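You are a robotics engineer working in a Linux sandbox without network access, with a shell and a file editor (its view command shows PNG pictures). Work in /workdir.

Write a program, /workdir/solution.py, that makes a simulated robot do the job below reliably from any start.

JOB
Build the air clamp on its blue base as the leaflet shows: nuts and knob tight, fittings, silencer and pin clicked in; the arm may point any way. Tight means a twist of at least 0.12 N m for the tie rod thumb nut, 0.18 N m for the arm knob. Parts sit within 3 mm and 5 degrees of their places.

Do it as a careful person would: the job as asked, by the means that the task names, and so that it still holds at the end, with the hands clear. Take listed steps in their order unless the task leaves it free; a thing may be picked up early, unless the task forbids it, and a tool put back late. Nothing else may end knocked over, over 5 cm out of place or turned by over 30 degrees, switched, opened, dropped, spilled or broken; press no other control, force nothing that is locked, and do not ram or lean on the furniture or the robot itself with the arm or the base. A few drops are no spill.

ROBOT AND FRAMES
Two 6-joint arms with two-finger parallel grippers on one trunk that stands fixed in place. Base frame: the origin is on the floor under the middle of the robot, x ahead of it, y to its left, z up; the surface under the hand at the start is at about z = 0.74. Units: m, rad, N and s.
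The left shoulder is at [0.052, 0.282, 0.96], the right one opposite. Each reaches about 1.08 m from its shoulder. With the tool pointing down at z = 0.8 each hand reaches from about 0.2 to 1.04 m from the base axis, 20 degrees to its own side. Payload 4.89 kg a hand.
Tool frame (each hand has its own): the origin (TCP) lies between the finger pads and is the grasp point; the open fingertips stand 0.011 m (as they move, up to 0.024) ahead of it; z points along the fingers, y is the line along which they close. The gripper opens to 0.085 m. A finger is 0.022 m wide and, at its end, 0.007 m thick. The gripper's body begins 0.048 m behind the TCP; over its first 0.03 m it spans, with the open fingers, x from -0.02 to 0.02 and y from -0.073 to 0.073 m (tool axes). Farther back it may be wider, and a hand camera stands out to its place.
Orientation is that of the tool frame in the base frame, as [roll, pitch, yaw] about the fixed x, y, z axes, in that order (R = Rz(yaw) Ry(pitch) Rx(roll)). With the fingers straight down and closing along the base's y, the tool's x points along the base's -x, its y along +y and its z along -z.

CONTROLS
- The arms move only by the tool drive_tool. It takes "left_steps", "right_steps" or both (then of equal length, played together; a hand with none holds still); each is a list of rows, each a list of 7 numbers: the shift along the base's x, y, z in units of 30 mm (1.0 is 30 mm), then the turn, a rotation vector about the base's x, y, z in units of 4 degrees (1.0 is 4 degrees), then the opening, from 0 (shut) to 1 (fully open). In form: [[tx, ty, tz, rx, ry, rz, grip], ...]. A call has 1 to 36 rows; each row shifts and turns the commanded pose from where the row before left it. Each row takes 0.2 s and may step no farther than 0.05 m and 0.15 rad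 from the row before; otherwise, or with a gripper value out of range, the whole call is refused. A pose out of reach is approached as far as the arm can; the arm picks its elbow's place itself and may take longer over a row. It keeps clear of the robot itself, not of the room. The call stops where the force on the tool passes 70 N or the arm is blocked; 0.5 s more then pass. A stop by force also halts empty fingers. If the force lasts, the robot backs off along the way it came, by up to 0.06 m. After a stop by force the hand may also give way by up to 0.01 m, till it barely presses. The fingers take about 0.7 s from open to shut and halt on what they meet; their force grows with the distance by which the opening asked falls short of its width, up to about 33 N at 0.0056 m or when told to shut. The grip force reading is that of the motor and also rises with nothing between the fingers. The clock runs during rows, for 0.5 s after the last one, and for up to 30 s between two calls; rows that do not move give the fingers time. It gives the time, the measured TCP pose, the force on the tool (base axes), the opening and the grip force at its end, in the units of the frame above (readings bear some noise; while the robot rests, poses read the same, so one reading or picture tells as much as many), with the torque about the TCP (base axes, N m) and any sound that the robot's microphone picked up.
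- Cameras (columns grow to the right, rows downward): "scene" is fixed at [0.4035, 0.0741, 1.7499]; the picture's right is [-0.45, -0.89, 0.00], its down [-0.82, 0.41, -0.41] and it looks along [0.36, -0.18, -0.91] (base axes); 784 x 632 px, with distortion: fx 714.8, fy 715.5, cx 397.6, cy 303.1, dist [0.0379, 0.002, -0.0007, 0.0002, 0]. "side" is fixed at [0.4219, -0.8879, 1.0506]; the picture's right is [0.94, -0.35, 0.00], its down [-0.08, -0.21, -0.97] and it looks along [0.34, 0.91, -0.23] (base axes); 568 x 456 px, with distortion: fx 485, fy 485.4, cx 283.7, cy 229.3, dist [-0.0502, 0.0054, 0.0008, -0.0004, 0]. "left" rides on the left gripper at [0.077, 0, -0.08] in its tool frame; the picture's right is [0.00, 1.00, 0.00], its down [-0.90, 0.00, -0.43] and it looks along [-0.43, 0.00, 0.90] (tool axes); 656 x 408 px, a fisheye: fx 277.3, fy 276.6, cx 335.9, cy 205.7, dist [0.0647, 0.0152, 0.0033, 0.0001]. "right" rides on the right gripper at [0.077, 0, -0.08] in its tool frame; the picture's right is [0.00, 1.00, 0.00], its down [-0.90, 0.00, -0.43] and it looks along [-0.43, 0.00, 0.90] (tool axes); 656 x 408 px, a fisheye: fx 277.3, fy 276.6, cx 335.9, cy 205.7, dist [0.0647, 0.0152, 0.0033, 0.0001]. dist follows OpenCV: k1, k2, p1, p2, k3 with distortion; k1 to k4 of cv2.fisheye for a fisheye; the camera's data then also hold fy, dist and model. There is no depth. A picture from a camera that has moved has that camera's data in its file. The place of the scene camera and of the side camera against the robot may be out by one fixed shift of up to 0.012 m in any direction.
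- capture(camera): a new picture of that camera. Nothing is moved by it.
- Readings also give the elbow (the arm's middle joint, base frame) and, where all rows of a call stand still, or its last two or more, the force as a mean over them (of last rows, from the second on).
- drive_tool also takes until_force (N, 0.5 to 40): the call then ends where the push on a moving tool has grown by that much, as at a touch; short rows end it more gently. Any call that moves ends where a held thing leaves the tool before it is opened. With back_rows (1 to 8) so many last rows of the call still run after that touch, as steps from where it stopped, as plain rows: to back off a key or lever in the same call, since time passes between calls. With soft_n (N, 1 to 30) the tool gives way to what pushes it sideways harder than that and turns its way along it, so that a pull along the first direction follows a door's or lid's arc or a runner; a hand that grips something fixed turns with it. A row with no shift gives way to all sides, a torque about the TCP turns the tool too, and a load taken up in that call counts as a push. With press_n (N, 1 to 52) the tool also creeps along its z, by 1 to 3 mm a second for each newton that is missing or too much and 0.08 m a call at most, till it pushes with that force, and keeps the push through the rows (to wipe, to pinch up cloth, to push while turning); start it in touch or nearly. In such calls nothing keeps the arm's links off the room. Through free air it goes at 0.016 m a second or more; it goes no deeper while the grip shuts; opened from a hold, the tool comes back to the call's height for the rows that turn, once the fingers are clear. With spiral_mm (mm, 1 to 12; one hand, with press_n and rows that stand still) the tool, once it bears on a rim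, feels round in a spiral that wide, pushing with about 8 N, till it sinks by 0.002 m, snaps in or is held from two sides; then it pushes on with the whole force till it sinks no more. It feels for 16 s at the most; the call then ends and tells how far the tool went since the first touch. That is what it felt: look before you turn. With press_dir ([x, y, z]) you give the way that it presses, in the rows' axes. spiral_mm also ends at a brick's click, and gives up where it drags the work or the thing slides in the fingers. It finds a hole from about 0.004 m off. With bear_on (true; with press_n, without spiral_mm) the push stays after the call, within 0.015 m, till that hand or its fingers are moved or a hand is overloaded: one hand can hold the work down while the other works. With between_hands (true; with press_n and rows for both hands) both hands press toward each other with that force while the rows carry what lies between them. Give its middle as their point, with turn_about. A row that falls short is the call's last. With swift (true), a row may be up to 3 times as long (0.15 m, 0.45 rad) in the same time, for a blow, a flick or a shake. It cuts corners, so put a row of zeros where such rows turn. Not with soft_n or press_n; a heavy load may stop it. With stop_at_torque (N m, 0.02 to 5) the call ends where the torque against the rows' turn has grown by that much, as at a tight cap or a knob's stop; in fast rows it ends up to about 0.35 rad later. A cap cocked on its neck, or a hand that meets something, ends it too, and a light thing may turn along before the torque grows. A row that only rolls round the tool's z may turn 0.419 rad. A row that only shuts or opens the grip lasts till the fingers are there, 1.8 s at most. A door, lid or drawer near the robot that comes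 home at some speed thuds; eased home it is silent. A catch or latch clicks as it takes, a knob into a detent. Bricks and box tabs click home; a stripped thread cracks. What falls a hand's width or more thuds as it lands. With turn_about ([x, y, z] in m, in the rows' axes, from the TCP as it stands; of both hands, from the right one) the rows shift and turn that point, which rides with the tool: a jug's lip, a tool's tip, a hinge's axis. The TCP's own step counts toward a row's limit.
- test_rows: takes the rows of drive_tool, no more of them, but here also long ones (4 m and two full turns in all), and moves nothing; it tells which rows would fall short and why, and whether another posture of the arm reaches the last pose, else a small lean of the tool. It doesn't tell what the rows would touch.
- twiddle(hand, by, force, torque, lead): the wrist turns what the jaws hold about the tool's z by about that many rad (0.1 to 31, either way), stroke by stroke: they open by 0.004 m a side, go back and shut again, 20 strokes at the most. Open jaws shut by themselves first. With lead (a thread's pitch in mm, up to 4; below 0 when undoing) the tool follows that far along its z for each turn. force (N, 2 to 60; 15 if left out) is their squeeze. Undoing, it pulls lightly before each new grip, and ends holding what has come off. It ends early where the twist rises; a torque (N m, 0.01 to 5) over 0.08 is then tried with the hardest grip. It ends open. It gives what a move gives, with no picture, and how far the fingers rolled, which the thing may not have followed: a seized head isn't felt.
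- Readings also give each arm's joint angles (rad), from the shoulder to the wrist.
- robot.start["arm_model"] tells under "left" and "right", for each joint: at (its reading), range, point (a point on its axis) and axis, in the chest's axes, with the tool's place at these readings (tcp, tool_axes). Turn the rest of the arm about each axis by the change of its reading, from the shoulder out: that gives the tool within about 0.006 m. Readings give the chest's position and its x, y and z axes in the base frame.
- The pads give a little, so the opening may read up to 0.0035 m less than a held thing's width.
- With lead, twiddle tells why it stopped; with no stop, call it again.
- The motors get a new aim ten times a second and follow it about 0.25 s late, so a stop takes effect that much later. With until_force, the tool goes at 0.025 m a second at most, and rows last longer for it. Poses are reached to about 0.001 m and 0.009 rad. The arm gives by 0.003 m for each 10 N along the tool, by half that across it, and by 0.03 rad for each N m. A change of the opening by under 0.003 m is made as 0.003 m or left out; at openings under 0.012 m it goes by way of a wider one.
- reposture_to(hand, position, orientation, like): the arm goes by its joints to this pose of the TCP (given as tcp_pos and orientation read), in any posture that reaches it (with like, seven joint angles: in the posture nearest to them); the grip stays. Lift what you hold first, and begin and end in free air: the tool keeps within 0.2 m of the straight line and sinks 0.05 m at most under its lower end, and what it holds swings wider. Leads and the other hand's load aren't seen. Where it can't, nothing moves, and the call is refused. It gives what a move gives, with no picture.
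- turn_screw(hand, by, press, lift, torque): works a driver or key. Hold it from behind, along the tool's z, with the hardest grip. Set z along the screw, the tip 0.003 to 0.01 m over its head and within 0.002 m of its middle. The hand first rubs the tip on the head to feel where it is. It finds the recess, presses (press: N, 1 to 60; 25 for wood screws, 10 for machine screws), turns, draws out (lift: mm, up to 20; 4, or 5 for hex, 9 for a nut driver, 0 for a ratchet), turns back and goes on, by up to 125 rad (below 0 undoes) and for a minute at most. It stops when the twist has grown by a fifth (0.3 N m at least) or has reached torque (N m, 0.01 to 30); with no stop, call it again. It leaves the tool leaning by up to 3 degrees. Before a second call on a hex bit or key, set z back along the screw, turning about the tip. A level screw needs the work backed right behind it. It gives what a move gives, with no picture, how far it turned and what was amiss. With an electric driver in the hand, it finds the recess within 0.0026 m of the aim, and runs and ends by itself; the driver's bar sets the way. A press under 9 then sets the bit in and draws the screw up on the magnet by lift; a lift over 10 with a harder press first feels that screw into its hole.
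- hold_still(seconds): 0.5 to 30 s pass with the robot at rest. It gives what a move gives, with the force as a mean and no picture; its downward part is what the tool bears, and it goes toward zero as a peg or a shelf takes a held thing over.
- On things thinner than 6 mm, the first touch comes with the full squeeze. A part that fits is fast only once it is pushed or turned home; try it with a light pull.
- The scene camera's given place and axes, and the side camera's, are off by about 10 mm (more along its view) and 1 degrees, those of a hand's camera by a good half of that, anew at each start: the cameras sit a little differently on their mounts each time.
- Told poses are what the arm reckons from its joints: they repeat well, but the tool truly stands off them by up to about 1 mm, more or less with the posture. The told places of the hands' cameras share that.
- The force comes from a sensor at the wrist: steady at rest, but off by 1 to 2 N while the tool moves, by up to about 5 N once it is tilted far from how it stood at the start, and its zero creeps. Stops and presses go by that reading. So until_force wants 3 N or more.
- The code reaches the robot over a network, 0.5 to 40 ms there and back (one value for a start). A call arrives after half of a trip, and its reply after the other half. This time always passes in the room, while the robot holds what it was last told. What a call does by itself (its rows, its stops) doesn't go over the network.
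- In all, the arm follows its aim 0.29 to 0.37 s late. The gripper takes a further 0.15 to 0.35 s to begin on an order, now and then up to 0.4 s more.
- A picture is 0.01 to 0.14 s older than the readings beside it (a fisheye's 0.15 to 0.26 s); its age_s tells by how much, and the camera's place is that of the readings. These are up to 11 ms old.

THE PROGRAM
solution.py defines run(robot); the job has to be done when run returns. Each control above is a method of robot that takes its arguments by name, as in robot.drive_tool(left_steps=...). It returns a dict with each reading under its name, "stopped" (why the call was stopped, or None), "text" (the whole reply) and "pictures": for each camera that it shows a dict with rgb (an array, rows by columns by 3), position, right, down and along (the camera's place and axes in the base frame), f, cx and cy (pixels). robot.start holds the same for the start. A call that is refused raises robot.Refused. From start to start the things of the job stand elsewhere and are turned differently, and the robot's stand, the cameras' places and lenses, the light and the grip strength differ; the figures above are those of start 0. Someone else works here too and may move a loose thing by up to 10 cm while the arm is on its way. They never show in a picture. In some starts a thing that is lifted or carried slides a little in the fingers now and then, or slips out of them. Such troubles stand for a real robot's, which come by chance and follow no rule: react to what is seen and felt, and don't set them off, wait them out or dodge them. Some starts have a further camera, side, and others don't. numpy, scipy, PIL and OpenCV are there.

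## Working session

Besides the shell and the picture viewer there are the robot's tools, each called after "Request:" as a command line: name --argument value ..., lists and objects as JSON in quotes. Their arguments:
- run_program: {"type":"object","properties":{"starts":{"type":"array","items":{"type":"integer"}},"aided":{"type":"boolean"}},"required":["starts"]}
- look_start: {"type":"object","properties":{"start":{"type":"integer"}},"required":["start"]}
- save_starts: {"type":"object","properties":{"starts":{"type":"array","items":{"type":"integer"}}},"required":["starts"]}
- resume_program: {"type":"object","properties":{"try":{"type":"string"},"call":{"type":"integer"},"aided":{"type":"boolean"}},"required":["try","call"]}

Start 0 reads:
time: 0.0
left_tcp_pos: [0.611, 0.2521, 1.0859]
left_orientation: [-3.142, 0.0, -3.141]
left_ft_force: [0.0, 0.0, 0.0]
left_ft_torque: [0.0, 0.0, 0.0]
left_opening: 0.0853
left_gripper_force: 0.0
left_joint angles: [0.061, 0.169, 0.0, 1.532, 1.702, 1.571, 0.061]
left_elbow: [0.1312, 0.4091, 1.3791]
right_tcp_pos: [0.6786, -0.3821, 1.0637]
right_orientation: [-3.14, 0.0, 3.141]
right_ft_force: [0.0, 0.0, 0.0]
right_ft_torque: [0.0, 0.0, 0.0]
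right_opening: 0.0853
right_gripper_force: 0.0
right_joint angles: [-0.155, 0.281, 0.0, 1.45, 1.731, 1.573, -0.155]
right_elbow: [0.178, -0.4311, 1.368]
chest position: [-0.0001, 0.0001, 0.96]
chest axes: [[1.0, -0.0004, 0.0], [0.0004, 1.0, 0.0], [0.0, 0.0, 1.0]]
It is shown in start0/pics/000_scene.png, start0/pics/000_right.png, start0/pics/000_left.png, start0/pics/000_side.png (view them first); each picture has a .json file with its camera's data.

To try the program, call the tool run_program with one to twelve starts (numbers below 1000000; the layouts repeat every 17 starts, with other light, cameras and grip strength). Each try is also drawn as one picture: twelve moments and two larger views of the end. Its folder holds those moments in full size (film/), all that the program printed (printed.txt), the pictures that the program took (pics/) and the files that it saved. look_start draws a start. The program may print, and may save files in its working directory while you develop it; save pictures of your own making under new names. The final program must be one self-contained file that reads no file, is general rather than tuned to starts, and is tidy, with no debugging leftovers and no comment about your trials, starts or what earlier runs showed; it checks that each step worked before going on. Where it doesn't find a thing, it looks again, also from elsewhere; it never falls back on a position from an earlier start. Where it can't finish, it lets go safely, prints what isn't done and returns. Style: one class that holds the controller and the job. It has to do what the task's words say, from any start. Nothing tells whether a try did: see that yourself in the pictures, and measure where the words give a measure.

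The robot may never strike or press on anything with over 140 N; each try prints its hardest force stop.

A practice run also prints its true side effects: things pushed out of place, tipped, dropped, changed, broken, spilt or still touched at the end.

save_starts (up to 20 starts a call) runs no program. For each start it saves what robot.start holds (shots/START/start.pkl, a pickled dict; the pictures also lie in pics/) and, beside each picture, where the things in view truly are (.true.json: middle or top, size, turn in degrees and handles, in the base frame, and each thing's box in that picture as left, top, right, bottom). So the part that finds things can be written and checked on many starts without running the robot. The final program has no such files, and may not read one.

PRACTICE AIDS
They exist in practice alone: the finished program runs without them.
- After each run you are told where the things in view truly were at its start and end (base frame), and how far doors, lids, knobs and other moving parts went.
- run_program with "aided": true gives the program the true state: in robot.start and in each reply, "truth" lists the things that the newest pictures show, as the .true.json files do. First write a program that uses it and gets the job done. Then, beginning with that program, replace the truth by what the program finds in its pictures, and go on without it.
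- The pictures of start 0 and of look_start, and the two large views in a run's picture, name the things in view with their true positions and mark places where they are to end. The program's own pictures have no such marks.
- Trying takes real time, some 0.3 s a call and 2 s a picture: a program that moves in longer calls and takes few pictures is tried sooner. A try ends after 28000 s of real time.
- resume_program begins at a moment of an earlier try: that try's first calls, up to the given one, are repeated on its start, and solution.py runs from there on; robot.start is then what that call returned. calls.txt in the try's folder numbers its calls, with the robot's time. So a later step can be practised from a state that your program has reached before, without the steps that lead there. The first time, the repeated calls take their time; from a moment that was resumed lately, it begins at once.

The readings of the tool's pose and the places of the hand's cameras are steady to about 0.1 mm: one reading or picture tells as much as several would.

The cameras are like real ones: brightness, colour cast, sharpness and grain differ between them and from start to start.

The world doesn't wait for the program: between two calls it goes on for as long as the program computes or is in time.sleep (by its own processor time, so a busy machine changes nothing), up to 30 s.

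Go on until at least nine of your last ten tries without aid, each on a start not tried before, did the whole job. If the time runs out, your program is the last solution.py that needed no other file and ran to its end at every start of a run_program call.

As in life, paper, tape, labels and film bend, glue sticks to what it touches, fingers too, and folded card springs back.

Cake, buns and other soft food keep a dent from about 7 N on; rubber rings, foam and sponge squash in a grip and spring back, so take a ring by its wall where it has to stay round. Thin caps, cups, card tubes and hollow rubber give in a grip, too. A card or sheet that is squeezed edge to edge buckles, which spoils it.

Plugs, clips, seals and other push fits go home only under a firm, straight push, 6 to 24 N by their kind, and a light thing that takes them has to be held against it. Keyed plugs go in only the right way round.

```bash
cd /workdir; ls -laR . | head -60; cat start0/pics/*.json; nproc; free -g; python3 -c "import cv2, numpy, scipy; print(cv2.__version__, numpy.__version__, scipy.__version__)"; pip list 2>/dev/null
```

```text
.:
total 16
drwxr-xr-x  4 agent agent 4096 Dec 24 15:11 .
drwxr-xr-x 22 root  root  4096 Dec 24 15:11 ..
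drwxr-xr-x  2 agent agent 4096 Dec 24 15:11 pics
drwxr-xr-x  3 agent agent 4096 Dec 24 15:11 start0

./pics:
total 8
drwxr-xr-x 2 agent agent 4096 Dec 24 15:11 .
drwxr-xr-x 4 agent agent 4096 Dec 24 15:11 ..

./start0:
total 12
drwxr-xr-x 3 agent agent 4096 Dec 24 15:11 .
drwxr-xr-x 4 agent agent 4096 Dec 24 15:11 ..
drwxr-xr-x 2 agent agent 4096 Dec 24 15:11 pics

./start0/pics:
total 1836
drwxr-xr-x 2 agent agent   4096 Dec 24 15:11 .
drwxr-xr-x 3 agent agent   4096 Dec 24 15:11 ..
-rw-r--r-- 1 agent agent    267 Jan  1  1970 000_left.json
-rw-r--r-- 1 agent agent 389414 Jan  1  1970 000_left.png
-rw-r--r-- 1 agent agent    269 Jan  1  1970 000_right.json
-rw-r--r-- 1 agent agent 391123 Jan  1  1970 000_right.png
-rw-r--r-- 1 agent agent    275 Jan  1  1970 000_scene.json
-rw-r--r-- 1 agent agent 685861 Jan  1  1970 000_scene.png
-rw-r--r-- 1 agent agent    277 Jan  1  1970 000_side.json
-rw-r--r-- 1 agent agent 378186 Jan  1  1970 000_side.png
{"position": [0.5333, 0.252, 1.1655], "right": [-0.0003, 1.0, 0.0013], "down": [0.9023, -0.0004, 0.431], "along": [0.431, 0.0013, -0.9023], "f": 277.3, "cx": 335.9, "cy": 205.7, "fy": 276.6, "dist": [0.0647, 0.0152, 0.0033, 0.0001], "model": "fisheye", "age_s": 0.23}{"position": [0.602, -0.3823, 1.1431], "right": [0.0001, 1.0, -0.0004], "down": [0.9024, 0.0001, 0.431], "along": [0.431, -0.0004, -0.9024], "f": 277.3, "cx": 335.9, "cy": 205.7, "fy": 276.6, "dist": [0.0647, 0.0152, 0.0033, 0.0001], "model": "fisheye", "age_s": 0.218}{"position": [0.4035, 0.0741, 1.7499], "right": [-0.4475, -0.8943, 0.0], "down": [-0.8169, 0.4088, -0.4068], "along": [0.3638, -0.182, -0.9135], "f": 714.8, "cx": 397.6, "cy": 303.1, "fy": 715.5, "dist": [0.0379, 0.002, -0.0007, 0.0002, 0], "model": "radial", "age_s": 0.086}{"position": [0.4219, -0.8879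, 1.0506], "right": [0.9361, -0.3518, 0.0], "down": [-0.0804, -0.214, -0.9735], "along": [0.3424, 0.9113, -0.2286], "f": 485.0, "cx": 283.7, "cy": 229.3, "fy": 485.4, "dist": [-0.0502, 0.0054, 0.0008, -0.0004, 0], "model": "radial", "age_s": 0.103}2
               total        used        free      shared  buff/cache   available
Mem:               3           0           3           0           0           3
Swap:              0           0           0
4.12.0 2.3.5 1.16.1
```

View /workdir/start0/pics/000_scene.png

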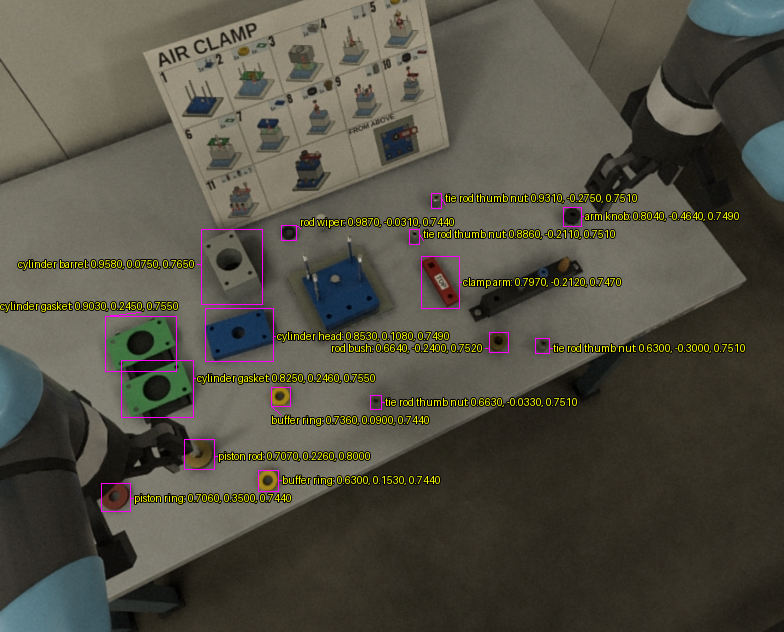

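View /workdir/start0/pics/000_right.png

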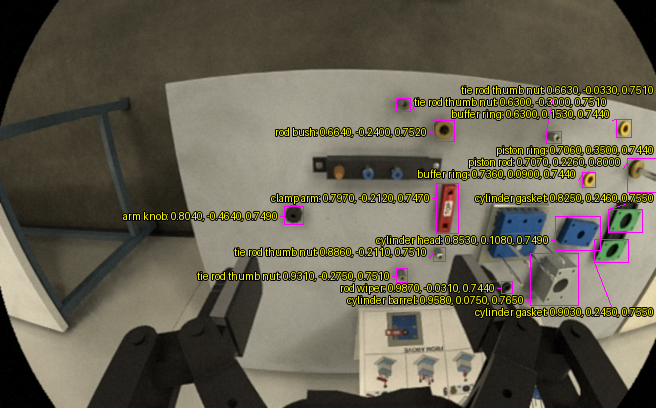

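View /workdir/start0/pics/000_left.png

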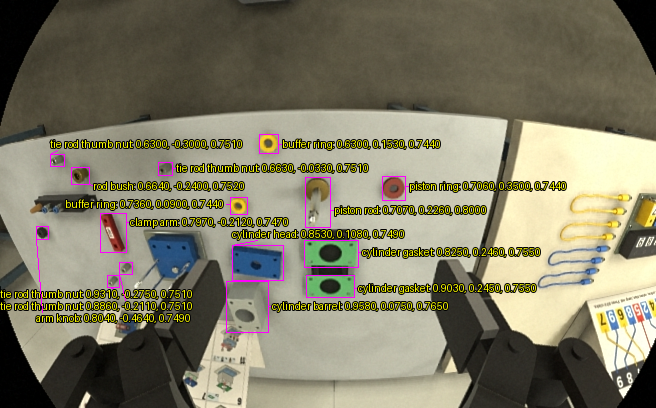

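View /workdir/start0/pics/000_side.png

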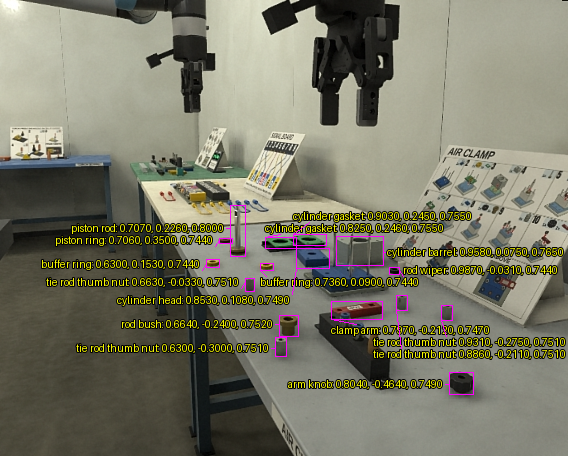

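Request:
save_starts --starts '[0,1,2,3,4,5,6,7,8,9,10,11,12,13,14,15,16]'

```text
shots/0: start.pkl, pics/000_scene.true.json, pics/000_right.true.json, pics/000_left.true.json, pics/000_side.true.json
shots/1: start.pkl, pics/000_scene.true.json, pics/000_right.true.json, pics/000_left.true.json, pics/000_side.true.json
shots/2: start.pkl, pics/000_scene.true.json, pics/000_right.true.json, pics/000_left.true.json, pics/000_side.true.json
shots/3: start.pkl, pics/000_scene.true.json, pics/000_right.true.json, pics/000_left.true.json, pics/000_side.true.json
shots/4: start.pkl, pics/000_scene.true.json, pics/000_right.true.json, pics/000_left.true.json, pics/000_side.true.json
shots/5: start.pkl, pics/000_scene.true.json, pics/000_right.true.json, pics/000_left.true.json, pics/000_side.true.json
shots/6: start.pkl, pics/000_scene.true.json, pics/000_right.true.json, pics/000_left.true.json, pics/000_side.true.json
shots/7: start.pkl, pics/000_scene.true.json, pics/000_right.true.json, pics/000_left.true.json, pics/000_side.true.json
shots/8: start.pkl, pics/000_scene.true.json, pics/000_right.true.json, pics/000_left.true.json, pics/000_side.true.json
shots/9: start.pkl, pics/000_scene.true.json, pics/000_right.true.json, pics/000_left.true.json, pics/000_side.true.json
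shots/10: start.pkl, pics/000_scene.true.json, pics/000_right.true.json, pics/000_left.true.json, pics/000_side.true.json
shots/11: start.pkl, pics/000_scene.true.json, pics/000_right.true.json, pics/000_left.true.json, pics/000_side.true.json
shots/12: start.pkl, pics/000_scene.true.json, pics/000_right.true.json, pics/000_left.true.json, pics/000_side.true.json
shots/13: start.pkl, pics/000_scene.true.json, pics/000_right.true.json, pics/000_left.true.json, pics/000_side.true.json
shots/14: start.pkl, pics/000_scene.true.json, pics/000_right.true.json, pics/000_left.true.json, pics/000_side.true.json
shots/15: start.pkl, pics/000_scene.true.json, pics/000_right.true.json, pics/000_left.true.json, pics/000_side.true.json
shots/16: start.pkl, pics/000_scene.true.json, pics/000_right.true.json, pics/000_left.true.json, pics/000_side.true.json
```

```bash
cd /workdir; ls -R shots/0; cat shots/0/pics/000_scene.true.json; echo; python3 -c "
import pickle
s=pickle.load(open('shots/0/start.pkl','rb'))
for k,v in s.items():
    if k=='pictures':
        for c,p in v.items(): print(c,{kk:(vv if kk!='rgb' else vv.shape) for kk,vv in p.items()})
    else: print(k,':',v)
"
```

```text
shots/0:
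pics
start.pkl

shots/0/pics:
000_left.json
000_left.png
000_left.true.json
000_right.json
000_right.png
000_right.true.json
000_scene.json
000_scene.png
000_scene.true.json
000_side.json
000_side.png
000_side.true.json
{"time_s": 0.0, "things": [{"name": "cylinder gasket", "centre": [0.825, 0.246, 0.755], "size": [0.092, 0.054, 0.003], "yaw": -92.0, "tilt": 0, "foot_top_z": [0.754, 0.757], "box": [121, 360, 193, 417]}, {"name": "cylinder gasket", "centre": [0.903, 0.245, 0.755], "size": [0.092, 0.054, 0.003], "yaw": -90.0, "tilt": 0, "foot_top_z": [0.754, 0.757], "box": [105, 316, 176, 371]}, {"name": "buffer ring", "centre": [0.736, 0.09, 0.744], "size": [0.028, 0.028, 0.008], "yaw": -37.0, "tilt": 0, "foot_top_z": [0.74, 0.748], "box": [271, 387, 290, 406]}, {"name": "buffer ring", "centre": [0.63, 0.153, 0.744], "size": [0.028, 0.028, 0.008], "yaw": 147.0, "tilt": 0, "foot_top_z": [0.74, 0.748], "box": [258, 470, 278, 491]}, {"name": "cylinder barrel", "centre": [0.958, 0.075, 0.765], "size": [0.092, 0.054, 0.05], "yaw": 2.0, "tilt": 0, "foot_top_z": [0.74, 0.79], "box": [201, 229, 262, 304]}, {"name": "piston rod", "centre": [0.707, 0.226, 0.8], "size": [0.039, 0.039, 0.12], "yaw": -149.0, "tilt": 0, "foot_top_z": [0.74, 0.859], "box": [184, 439, 214, 469]}, {"name": "piston ring", "centre": [0.706, 0.35, 0.744], "size": [0.036, 0.036, 0.008], "yaw": -165.0, "tilt": 0, "foot_top_z": [0.74, 0.748], "box": [101, 483, 130, 511]}, {"name": "cylinder head", "centre": [0.853, 0.108, 0.749], "size": [0.092, 0.054, 0.018], "yaw": -98.0, "tilt": 0, "foot_top_z": [0.74, 0.758], "box": [205, 308, 273, 361]}, {"name": "rod bush", "centre": [0.664, -0.24, 0.752], "size": [0.028, 0.028, 0.024], "yaw": 20.0, "tilt": 0, "foot_top_z": [0.74, 0.764], "box": [489, 332, 508, 352]}, {"name":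 "rod wiper", "centre": [0.987, -0.031, 0.744], "size": [0.024, 0.024, 0.008], "yaw": -34.0, "tilt": 0, "foot_top_z": [0.74, 0.748], "box": [281, 225, 296, 240]}, {"name": "clamp arm", "centre": [0.797, -0.212, 0.747], "size": [0.086, 0.022, 0.014], "yaw": -179.0, "tilt": 0, "foot_top_z": [0.74, 0.754], "box": [421, 256, 459, 308]}, {"name": "tie rod thumb nut", "centre": [0.931, -0.275, 0.751], "size": [0.016, 0.016, 0.022], "yaw": 171.0, "tilt": 0, "foot_top_z": [0.74, 0.762], "box": [431, 193, 441, 208]}, {"name": "tie rod thumb nut", "centre": [0.63, -0.3, 0.751], "size": [0.016, 0.016, 0.022], "yaw": 36.0, "tilt": 0, "foot_top_z": [0.74, 0.762], "box": [535, 338, 549, 353]}, {"name": "tie rod thumb nut", "centre": [0.886, -0.211, 0.751], "size": [0.016, 0.016, 0.022], "yaw": 114.0, "tilt": 0, "foot_top_z": [0.74, 0.762], "box": [409, 229, 419, 244]}, {"name": "tie rod thumb nut", "centre": [0.663, -0.033, 0.751], "size": [0.016, 0.016, 0.022], "yaw": 170.0, "tilt": 0, "foot_top_z": [0.74, 0.762], "box": [370, 395, 381, 409]}, {"name": "arm knob", "centre": [0.804, -0.464, 0.749], "size": [0.028, 0.028, 0.018], "yaw": 21.0, "tilt": 0, "foot_top_z": [0.74, 0.758], "box": [563, 207, 581, 226]}]}
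stopped : None
text : time: 0.0
left_tcp_pos: [0.611, 0.2521, 1.0859]
left_orientation: [-3.142, 0.0, -3.141]
left_ft_force: [0.0, 0.0, 0.0]
left_ft_torque: [0.0, 0.0, 0.0]
left_opening: 0.0853
left_gripper_force: 0.0
left_joint angles: [0.061, 0.169, 0.0, 1.532, 1.702, 1.571, 0.061]
left_elbow: [0.1312, 0.4091, 1.3791]
right_tcp_pos: [0.6786, -0.3821, 1.0637]
right_orientation: [-3.14, 0.0, 3.141]
right_ft_force: [0.0, 0.0, 0.0]
right_ft_torque: [0.0, 0.0, 0.0]
right_opening: 0.0853
right_gripper_force: 0.0
right_joint angles: [-0.155, 0.281, 0.0, 1.45, 1.731, 1.573, -0.155]
right_elbow: [0.178, -0.4311, 1.368]
chest position: [-0.0001, 0.0001, 0.96]
chest axes: [[1.0, -0.0004, 0.0], [0.0004, 1.0, 0.0], [0.0, 0.0, 1.0]]
time : 0.0
left_tcp_pos : [0.611, 0.2521, 1.0859]
left_orientation : [-3.142, 0.0, -3.141]
left_ft_force : [0.0, 0.0, 0.0]
left_ft_torque : [0.0, 0.0, 0.0]
left_opening : 0.0853
left_gripper_force : 0.0
left_joint angles : [0.061, 0.169, 0.0, 1.532, 1.702, 1.571, 0.061]
left_elbow : [0.1312, 0.4091, 1.3791]
right_tcp_pos : [0.6786, -0.3821, 1.0637]
right_orientation : [-3.14, 0.0, 3.141]
right_ft_force : [0.0, 0.0, 0.0]
right_ft_torque : [0.0, 0.0, 0.0]
right_opening : 0.0853
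right_gripper_force : 0.0
right_joint angles : [-0.155, 0.281, 0.0, 1.45, 1.731, 1.573, -0.155]
right_elbow : [0.178, -0.4311, 1.368]
chest position : [-0.0001, 0.0001, 0.96]
chest axes : [[1.0, -0.0004, 0.0], [0.0004, 1.0, 0.0], [0.0, 0.0, 1.0]]
scene {'position': array([0.4035, 0.0741, 1.7499]), 'right': array([-0.4475, -0.8943,  0.    ]), 'down': array([-0.8169,  0.4088, -0.4068]), 'along': array([ 0.3638, -0.182 , -0.9135]), 'f': 714.8, 'cx': 397.6, 'cy': 303.1, 'fy': 715.5, 'dist': array([ 0.0379,  0.002 , -0.0007,  0.0002,  0.    ]), 'model': 'radial', 'age_s': 0.086, 'rgb': (632, 784, 3)}
right {'position': array([ 0.602 , -0.3823,  1.1431]), 'right': array([ 1.e-04,  1.e+00, -4.e-04]), 'down': array([9.024e-01, 1.000e-04, 4.310e-01]), 'along': array([ 4.310e-01, -4.000e-04, -9.024e-01]), 'f': 277.3, 'cx': 335.9, 'cy': 205.7, 'fy': 276.6, 'dist': array([0.0647, 0.0152, 0.0033, 0.0001]), 'model': 'fisheye', 'age_s': 0.218, 'rgb': (408, 656, 3)}
left {'position': array([0.5333, 0.252 , 1.1655]), 'right': array([-3.0e-04,  1.0e+00,  1.3e-03]), 'down': array([ 9.023e-01, -4.000e-04,  4.310e-01]), 'along': array([ 0.431 ,  0.0013, -0.9023]), 'f': 277.3, 'cx': 335.9, 'cy': 205.7, 'fy': 276.6, 'dist': array([0.0647, 0.0152, 0.0033, 0.0001]), 'model': 'fisheye', 'age_s': 0.23, 'rgb': (408, 656, 3)}
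side {'position': array([ 0.4219, -0.8879,  1.0506]), 'right': array([ 0.9361, -0.3518,  0.    ]), 'down': array([-0.0804, -0.214 , -0.9735]), 'along': array([ 0.3424,  0.9113, -0.2286]), 'f': 485.0, 'cx': 283.7, 'cy': 229.3, 'fy': 485.4, 'dist': array([-0.0502,  0.0054,  0.0008, -0.0004,  0.    ]), 'model': 'radial', 'age_s': 0.103, 'rgb': (456, 568, 3)}
arm_model : {'left': {'at': [0.06074, 0.16895, 0.0, 1.53205, 1.70135, 1.57097, 0.06056], 'range': [[-2.96706, 2.96706], [-1.65806, 1.95477], [0.0, 0.0], [0.03491, 2.86234], [-1.15192, 4.76475], [-2.96706, 2.96706], [-3.05433, 3.05433]], 'point': [[0.06, 0.42, 0.0], [0.0516, 0.2823, 0.0], [0.0516, 0.2823, 0.0], [0.1309, 0.4087, 0.419], [0.5189, 0.3851, 0.3681], [0.5112, 0.2583, 0.3681], [0.611, 0.2523, 0.2681]], 'axis': [[0.0, 0.0, -1.0], [0.0606, 0.9982, 0.0], [0.0, 0.0, 0.0], [0.0606, 0.9982, 0.0], [-0.0606, -0.9982, 0.0], [0.9982, -0.0606, 0.0004], [-0.0004, -0.0001, 1.0]], 'slides': [False, False, False, False, False, False, False], 'tcp': [0.6111, 0.2523, 0.126], 'tool_axes': [[-1.0, 0.0, -0.0004], [0.0, 1.0, 0.0001], [0.0004, 0.0001, -1.0]]}, 'right': {'at': [-0.15586, 0.2817, 0.0, 1.44967, 1.73224, 1.57237, -0.15586], 'range': [[-2.96706, 2.96706], [-1.65806, 1.95477], [0.0, 0.0], [0.03491, 2.86234], [-1.15192, 4.76475], [-2.96706, 2.96706], [-3.05433, 3.05433]], 'point': [[0.06, -0.42, 0.0], [0.0814, -0.2837, 0.0], [0.0814, -0.2837, 0.0], [0.1778, -0.4314, 0.4082], [0.5601, -0.4915, 0.3455], [0.5798, -0.366, 0.3455], [0.6786, -0.3817, 0.2456]], 'axis': [[0.0, 0.0, 1.0], [0.1552, 0.9879, 0.0], [0.0, 0.0, 0.0], [0.1552, 0.9879, 0.0], [-0.1552, -0.9879, 0.0], [-0.9879, 0.1552, -0.0007], [0.0005, -0.0017, -1.0]], 'slides': [False, False, False, False, False, False, False], 'tcp': [0.6787, -0.3819, 0.1036], 'tool_axes':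 [[-1.0, 0.0, -0.0005], [0.0, 1.0, -0.0017], [0.0005, -0.0017, -1.0]]}}
```

View /workdir/shots/0/pics/000_scene.png

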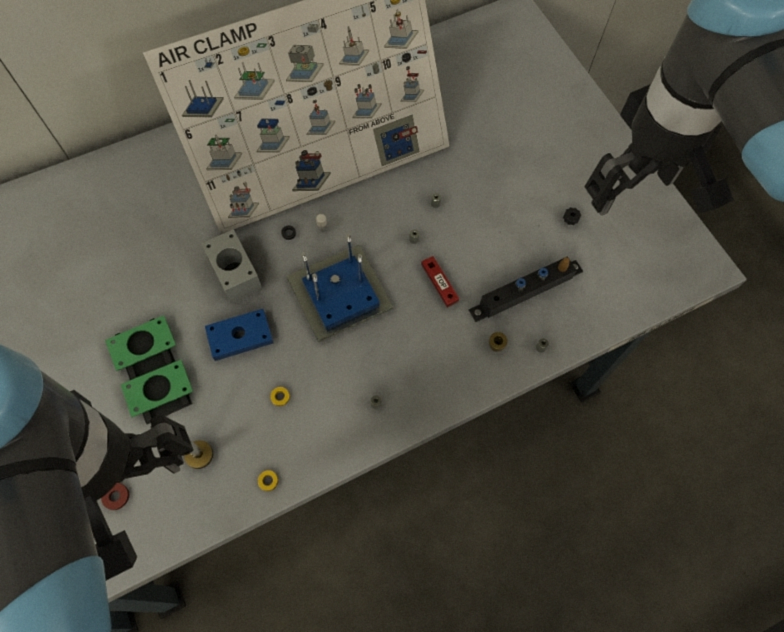

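```bash
cd /workdir; mkdir -p v; python3 -c "
import cv2, numpy as np
for k,g in enumerate([range(1,5),range(5,9),range(9,13),range(13,17)]):
    ims=[cv2.imread(f'shots/{i}/pics/000_scene.png') for i in g]
    print([i.shape for i in ims])
    ims=[cv2.resize(i,(784,632)) for i in ims]
    cv2.imwrite(f'v/m{k}.png',np.vstack([np.hstack(ims[:2]),np.hstack(ims[2:])]))
"; for i in $(seq 0 16); do ls shots/$i/pics/*.png | wc -l; cat shots/$i/pics/000_scene.json; echo; done
```

```text
[(632, 784, 3), (632, 784, 3), (632, 784, 3), (632, 784, 3)]
[(632, 784, 3), (632, 784, 3), (632, 784, 3), (632, 784, 3)]
[(632, 784, 3), (632, 784, 3), (632, 784, 3), (632, 784, 3)]
[(632, 784, 3), (632, 784, 3), (632, 784, 3), (632, 784, 3)]
4
{"position": [0.4035, 0.0741, 1.7499], "right": [-0.4475, -0.8943, 0.0], "down": [-0.8169, 0.4088, -0.4068], "along": [0.3638, -0.182, -0.9135], "f": 714.8, "cx": 397.6, "cy": 303.1, "fy": 715.5, "dist": [0.0379, 0.002, -0.0007, 0.0002, 0], "model": "radial", "age_s": 0.086}
4
{"position": [0.5809, -0.0939, 1.8057], "right": [0.3909, -0.9204, 0.0], "down": [-0.8854, -0.376, -0.2734], "along": [0.2516, 0.1069, -0.9619], "f": 802.8, "cx": 397.6, "cy": 303.1, "fy": 803.6, "dist": [0.0379, 0.002, -0.0007, 0.0002, 0], "model": "radial", "age_s": 0.046}
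4
{"position": [0.4914, 0.0042, 1.828], "right": [-0.2532, -0.9674, 0.0], "down": [-0.9276, 0.2428, -0.2839], "along": [0.2746, -0.0719, -0.9589], "f": 771.4, "cx": 397.6, "cy": 303.1, "fy": 772.2, "dist": [0.0379, 0.002, -0.0007, 0.0002, 0], "model": "radial", "age_s": 0.109}
4
{"position": [0.9259, 0.0278, 2.176], "right": [-0.1914, 0.9815, 0.0], "down": [0.9733, 0.1898, -0.1292], "along": [-0.1268, -0.0247, -0.9916], "f": 867.2, "cx": 397.6, "cy": 303.1, "fy": 868.1, "dist": [0.0379, 0.002, -0.0007, 0.0002, 0], "model": "radial", "age_s": 0.075}
4
{"position": [0.5863, -0.2266, 1.7739], "right": [0.7537, -0.6572, 0.0], "down": [-0.6357, -0.729, -0.2539], "along": [0.1668, 0.1913, -0.9672], "f": 705.0, "cx": 397.6, "cy": 303.1, "fy": 705.7, "dist": [0.0379, 0.002, -0.0007, 0.0002, 0], "model": "radial", "age_s": 0.083}
4
{"position": [0.1432, -1.2446, 1.2815], "right": [0.8544, -0.5196, 0.0], "down": [-0.1783, -0.2933, -0.9393], "along": [0.488, 0.8025, -0.3432], "f": 867.2, "cx": 397.6, "cy": 303.1, "fy": 868.1, "dist": [0.0379, 0.002, -0.0007, 0.0002, 0], "model": "radial", "age_s": 0.048}
4
{"position": [0.5353, -0.0873, 1.7928], "right": [-0.322, -0.9467, 0.0], "down": [-0.9203, 0.3131, -0.2346], "along": [0.2221, -0.0755, -0.9721], "f": 760.2, "cx": 397.6, "cy": 303.1, "fy": 761.0, "dist": [0.0379, 0.002, -0.0007, 0.0002, 0], "model": "radial", "age_s": 0.054}
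4
{"position": [0.5167, -0.2435, 1.7574], "right": [0.6295, -0.777, 0.0], "down": [-0.7283, -0.59, -0.3486], "along": [0.2708, 0.2194, -0.9373], "f": 571.1, "cx": 397.6, "cy": 303.1, "fy": 571.7, "dist": [0.0379, 0.002, -0.0007, 0.0002, 0], "model": "radial", "age_s": 0.07}
4
{"position": [0.5, -0.2198, 1.7859], "right": [0.6413, -0.7673, 0.0], "down": [-0.724, -0.6052, -0.331], "along": [0.254, 0.2123, -0.9436], "f": 710.1, "cx": 397.6, "cy": 303.1, "fy": 710.9, "dist": [0.0379, 0.002, -0.0007, 0.0002, 0], "model": "radial", "age_s": 0.118}
4
{"position": [0.5528, -0.1249, 1.7522], "right": [0.6039, -0.7971, 0.0], "down": [-0.7609, -0.5765, -0.2978], "along": [0.2374, 0.1798, -0.9546], "f": 697.8, "cx": 397.6, "cy": 303.1, "fy": 698.5, "dist": [0.0379, 0.002, -0.0007, 0.0002, 0], "model": "radial", "age_s": 0.045}
4
{"position": [0.9014, 0.0919, 1.813], "right": [-0.5748, 0.8183, 0.0], "down": [0.8064, 0.5665, -0.1697], "along": [-0.1389, -0.0976, -0.9855], "f": 755.3, "cx": 397.6, "cy": 303.1, "fy": 756.1, "dist": [0.0379, 0.002, -0.0007, 0.0002, 0], "model": "radial", "age_s": 0.118}
4
{"position": [0.5692, -0.2854, 1.7686], "right": [0.7682, -0.6402, 0.0], "down": [-0.6094, -0.7313, -0.3061], "along": [0.196, 0.2352, -0.952], "f": 699.5, "cx": 397.6, "cy": 303.1, "fy": 700.3, "dist": [0.0379, 0.002, -0.0007, 0.0002, 0], "model": "radial", "age_s": 0.018}
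4
{"position": [0.6121, -0.3366, 1.7351], "right": [0.8494, -0.5278, 0.0], "down": [-0.5007, -0.8057, -0.3164], "along": [0.167, 0.2688, -0.9486], "f": 680.0, "cx": 397.6, "cy": 303.1, "fy": 680.8, "dist": [0.0379, 0.002, -0.0007, 0.0002, 0], "model": "radial", "age_s": 0.104}
4
{"position": [0.6002, 0.239, 1.8127], "right": [-0.8899, -0.4561, 0.0], "down": [-0.4443, 0.8668, -0.2265], "along": [0.1033, -0.2016, -0.974], "f": 668.6, "cx": 397.6, "cy": 303.1, "fy": 669.3, "dist": [0.0379, 0.002, -0.0007, 0.0002, 0], "model": "radial", "age_s": 0.075}
4
{"position": [0.5809, 0.0735, 1.7421], "right": [-0.5157, -0.8568, 0.0], "down": [-0.8248, 0.4964, -0.2708], "along": [0.232, -0.1397, -0.9626], "f": 850.2, "cx": 397.6, "cy": 303.1, "fy": 851.1, "dist": [0.0379, 0.002, -0.0007, 0.0002, 0], "model": "radial", "age_s": 0.075}
4
{"position": [0.6135, -0.0946, 1.7417], "right": [0.4248, -0.9053, 0.0], "down": [-0.8809, -0.4134, -0.2307], "along": [0.2088, 0.098, -0.973], "f": 764.8, "cx": 397.6, "cy": 303.1, "fy": 765.6, "dist": [0.0379, 0.002, -0.0007, 0.0002, 0], "model": "radial", "age_s": 0.056}
4
{"position": [0.8548, -0.0901, 1.8047], "right": [-0.1989, 0.98, 0.0], "down": [0.9775, 0.1983, -0.0722], "along": [-0.0708, -0.0144, -0.9974], "f": 736.1, "cx": 397.6, "cy": 303.1, "fy": 736.8, "dist": [0.0379, 0.002, -0.0007, 0.0002, 0], "model": "radial", "age_s": 0.06}
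```

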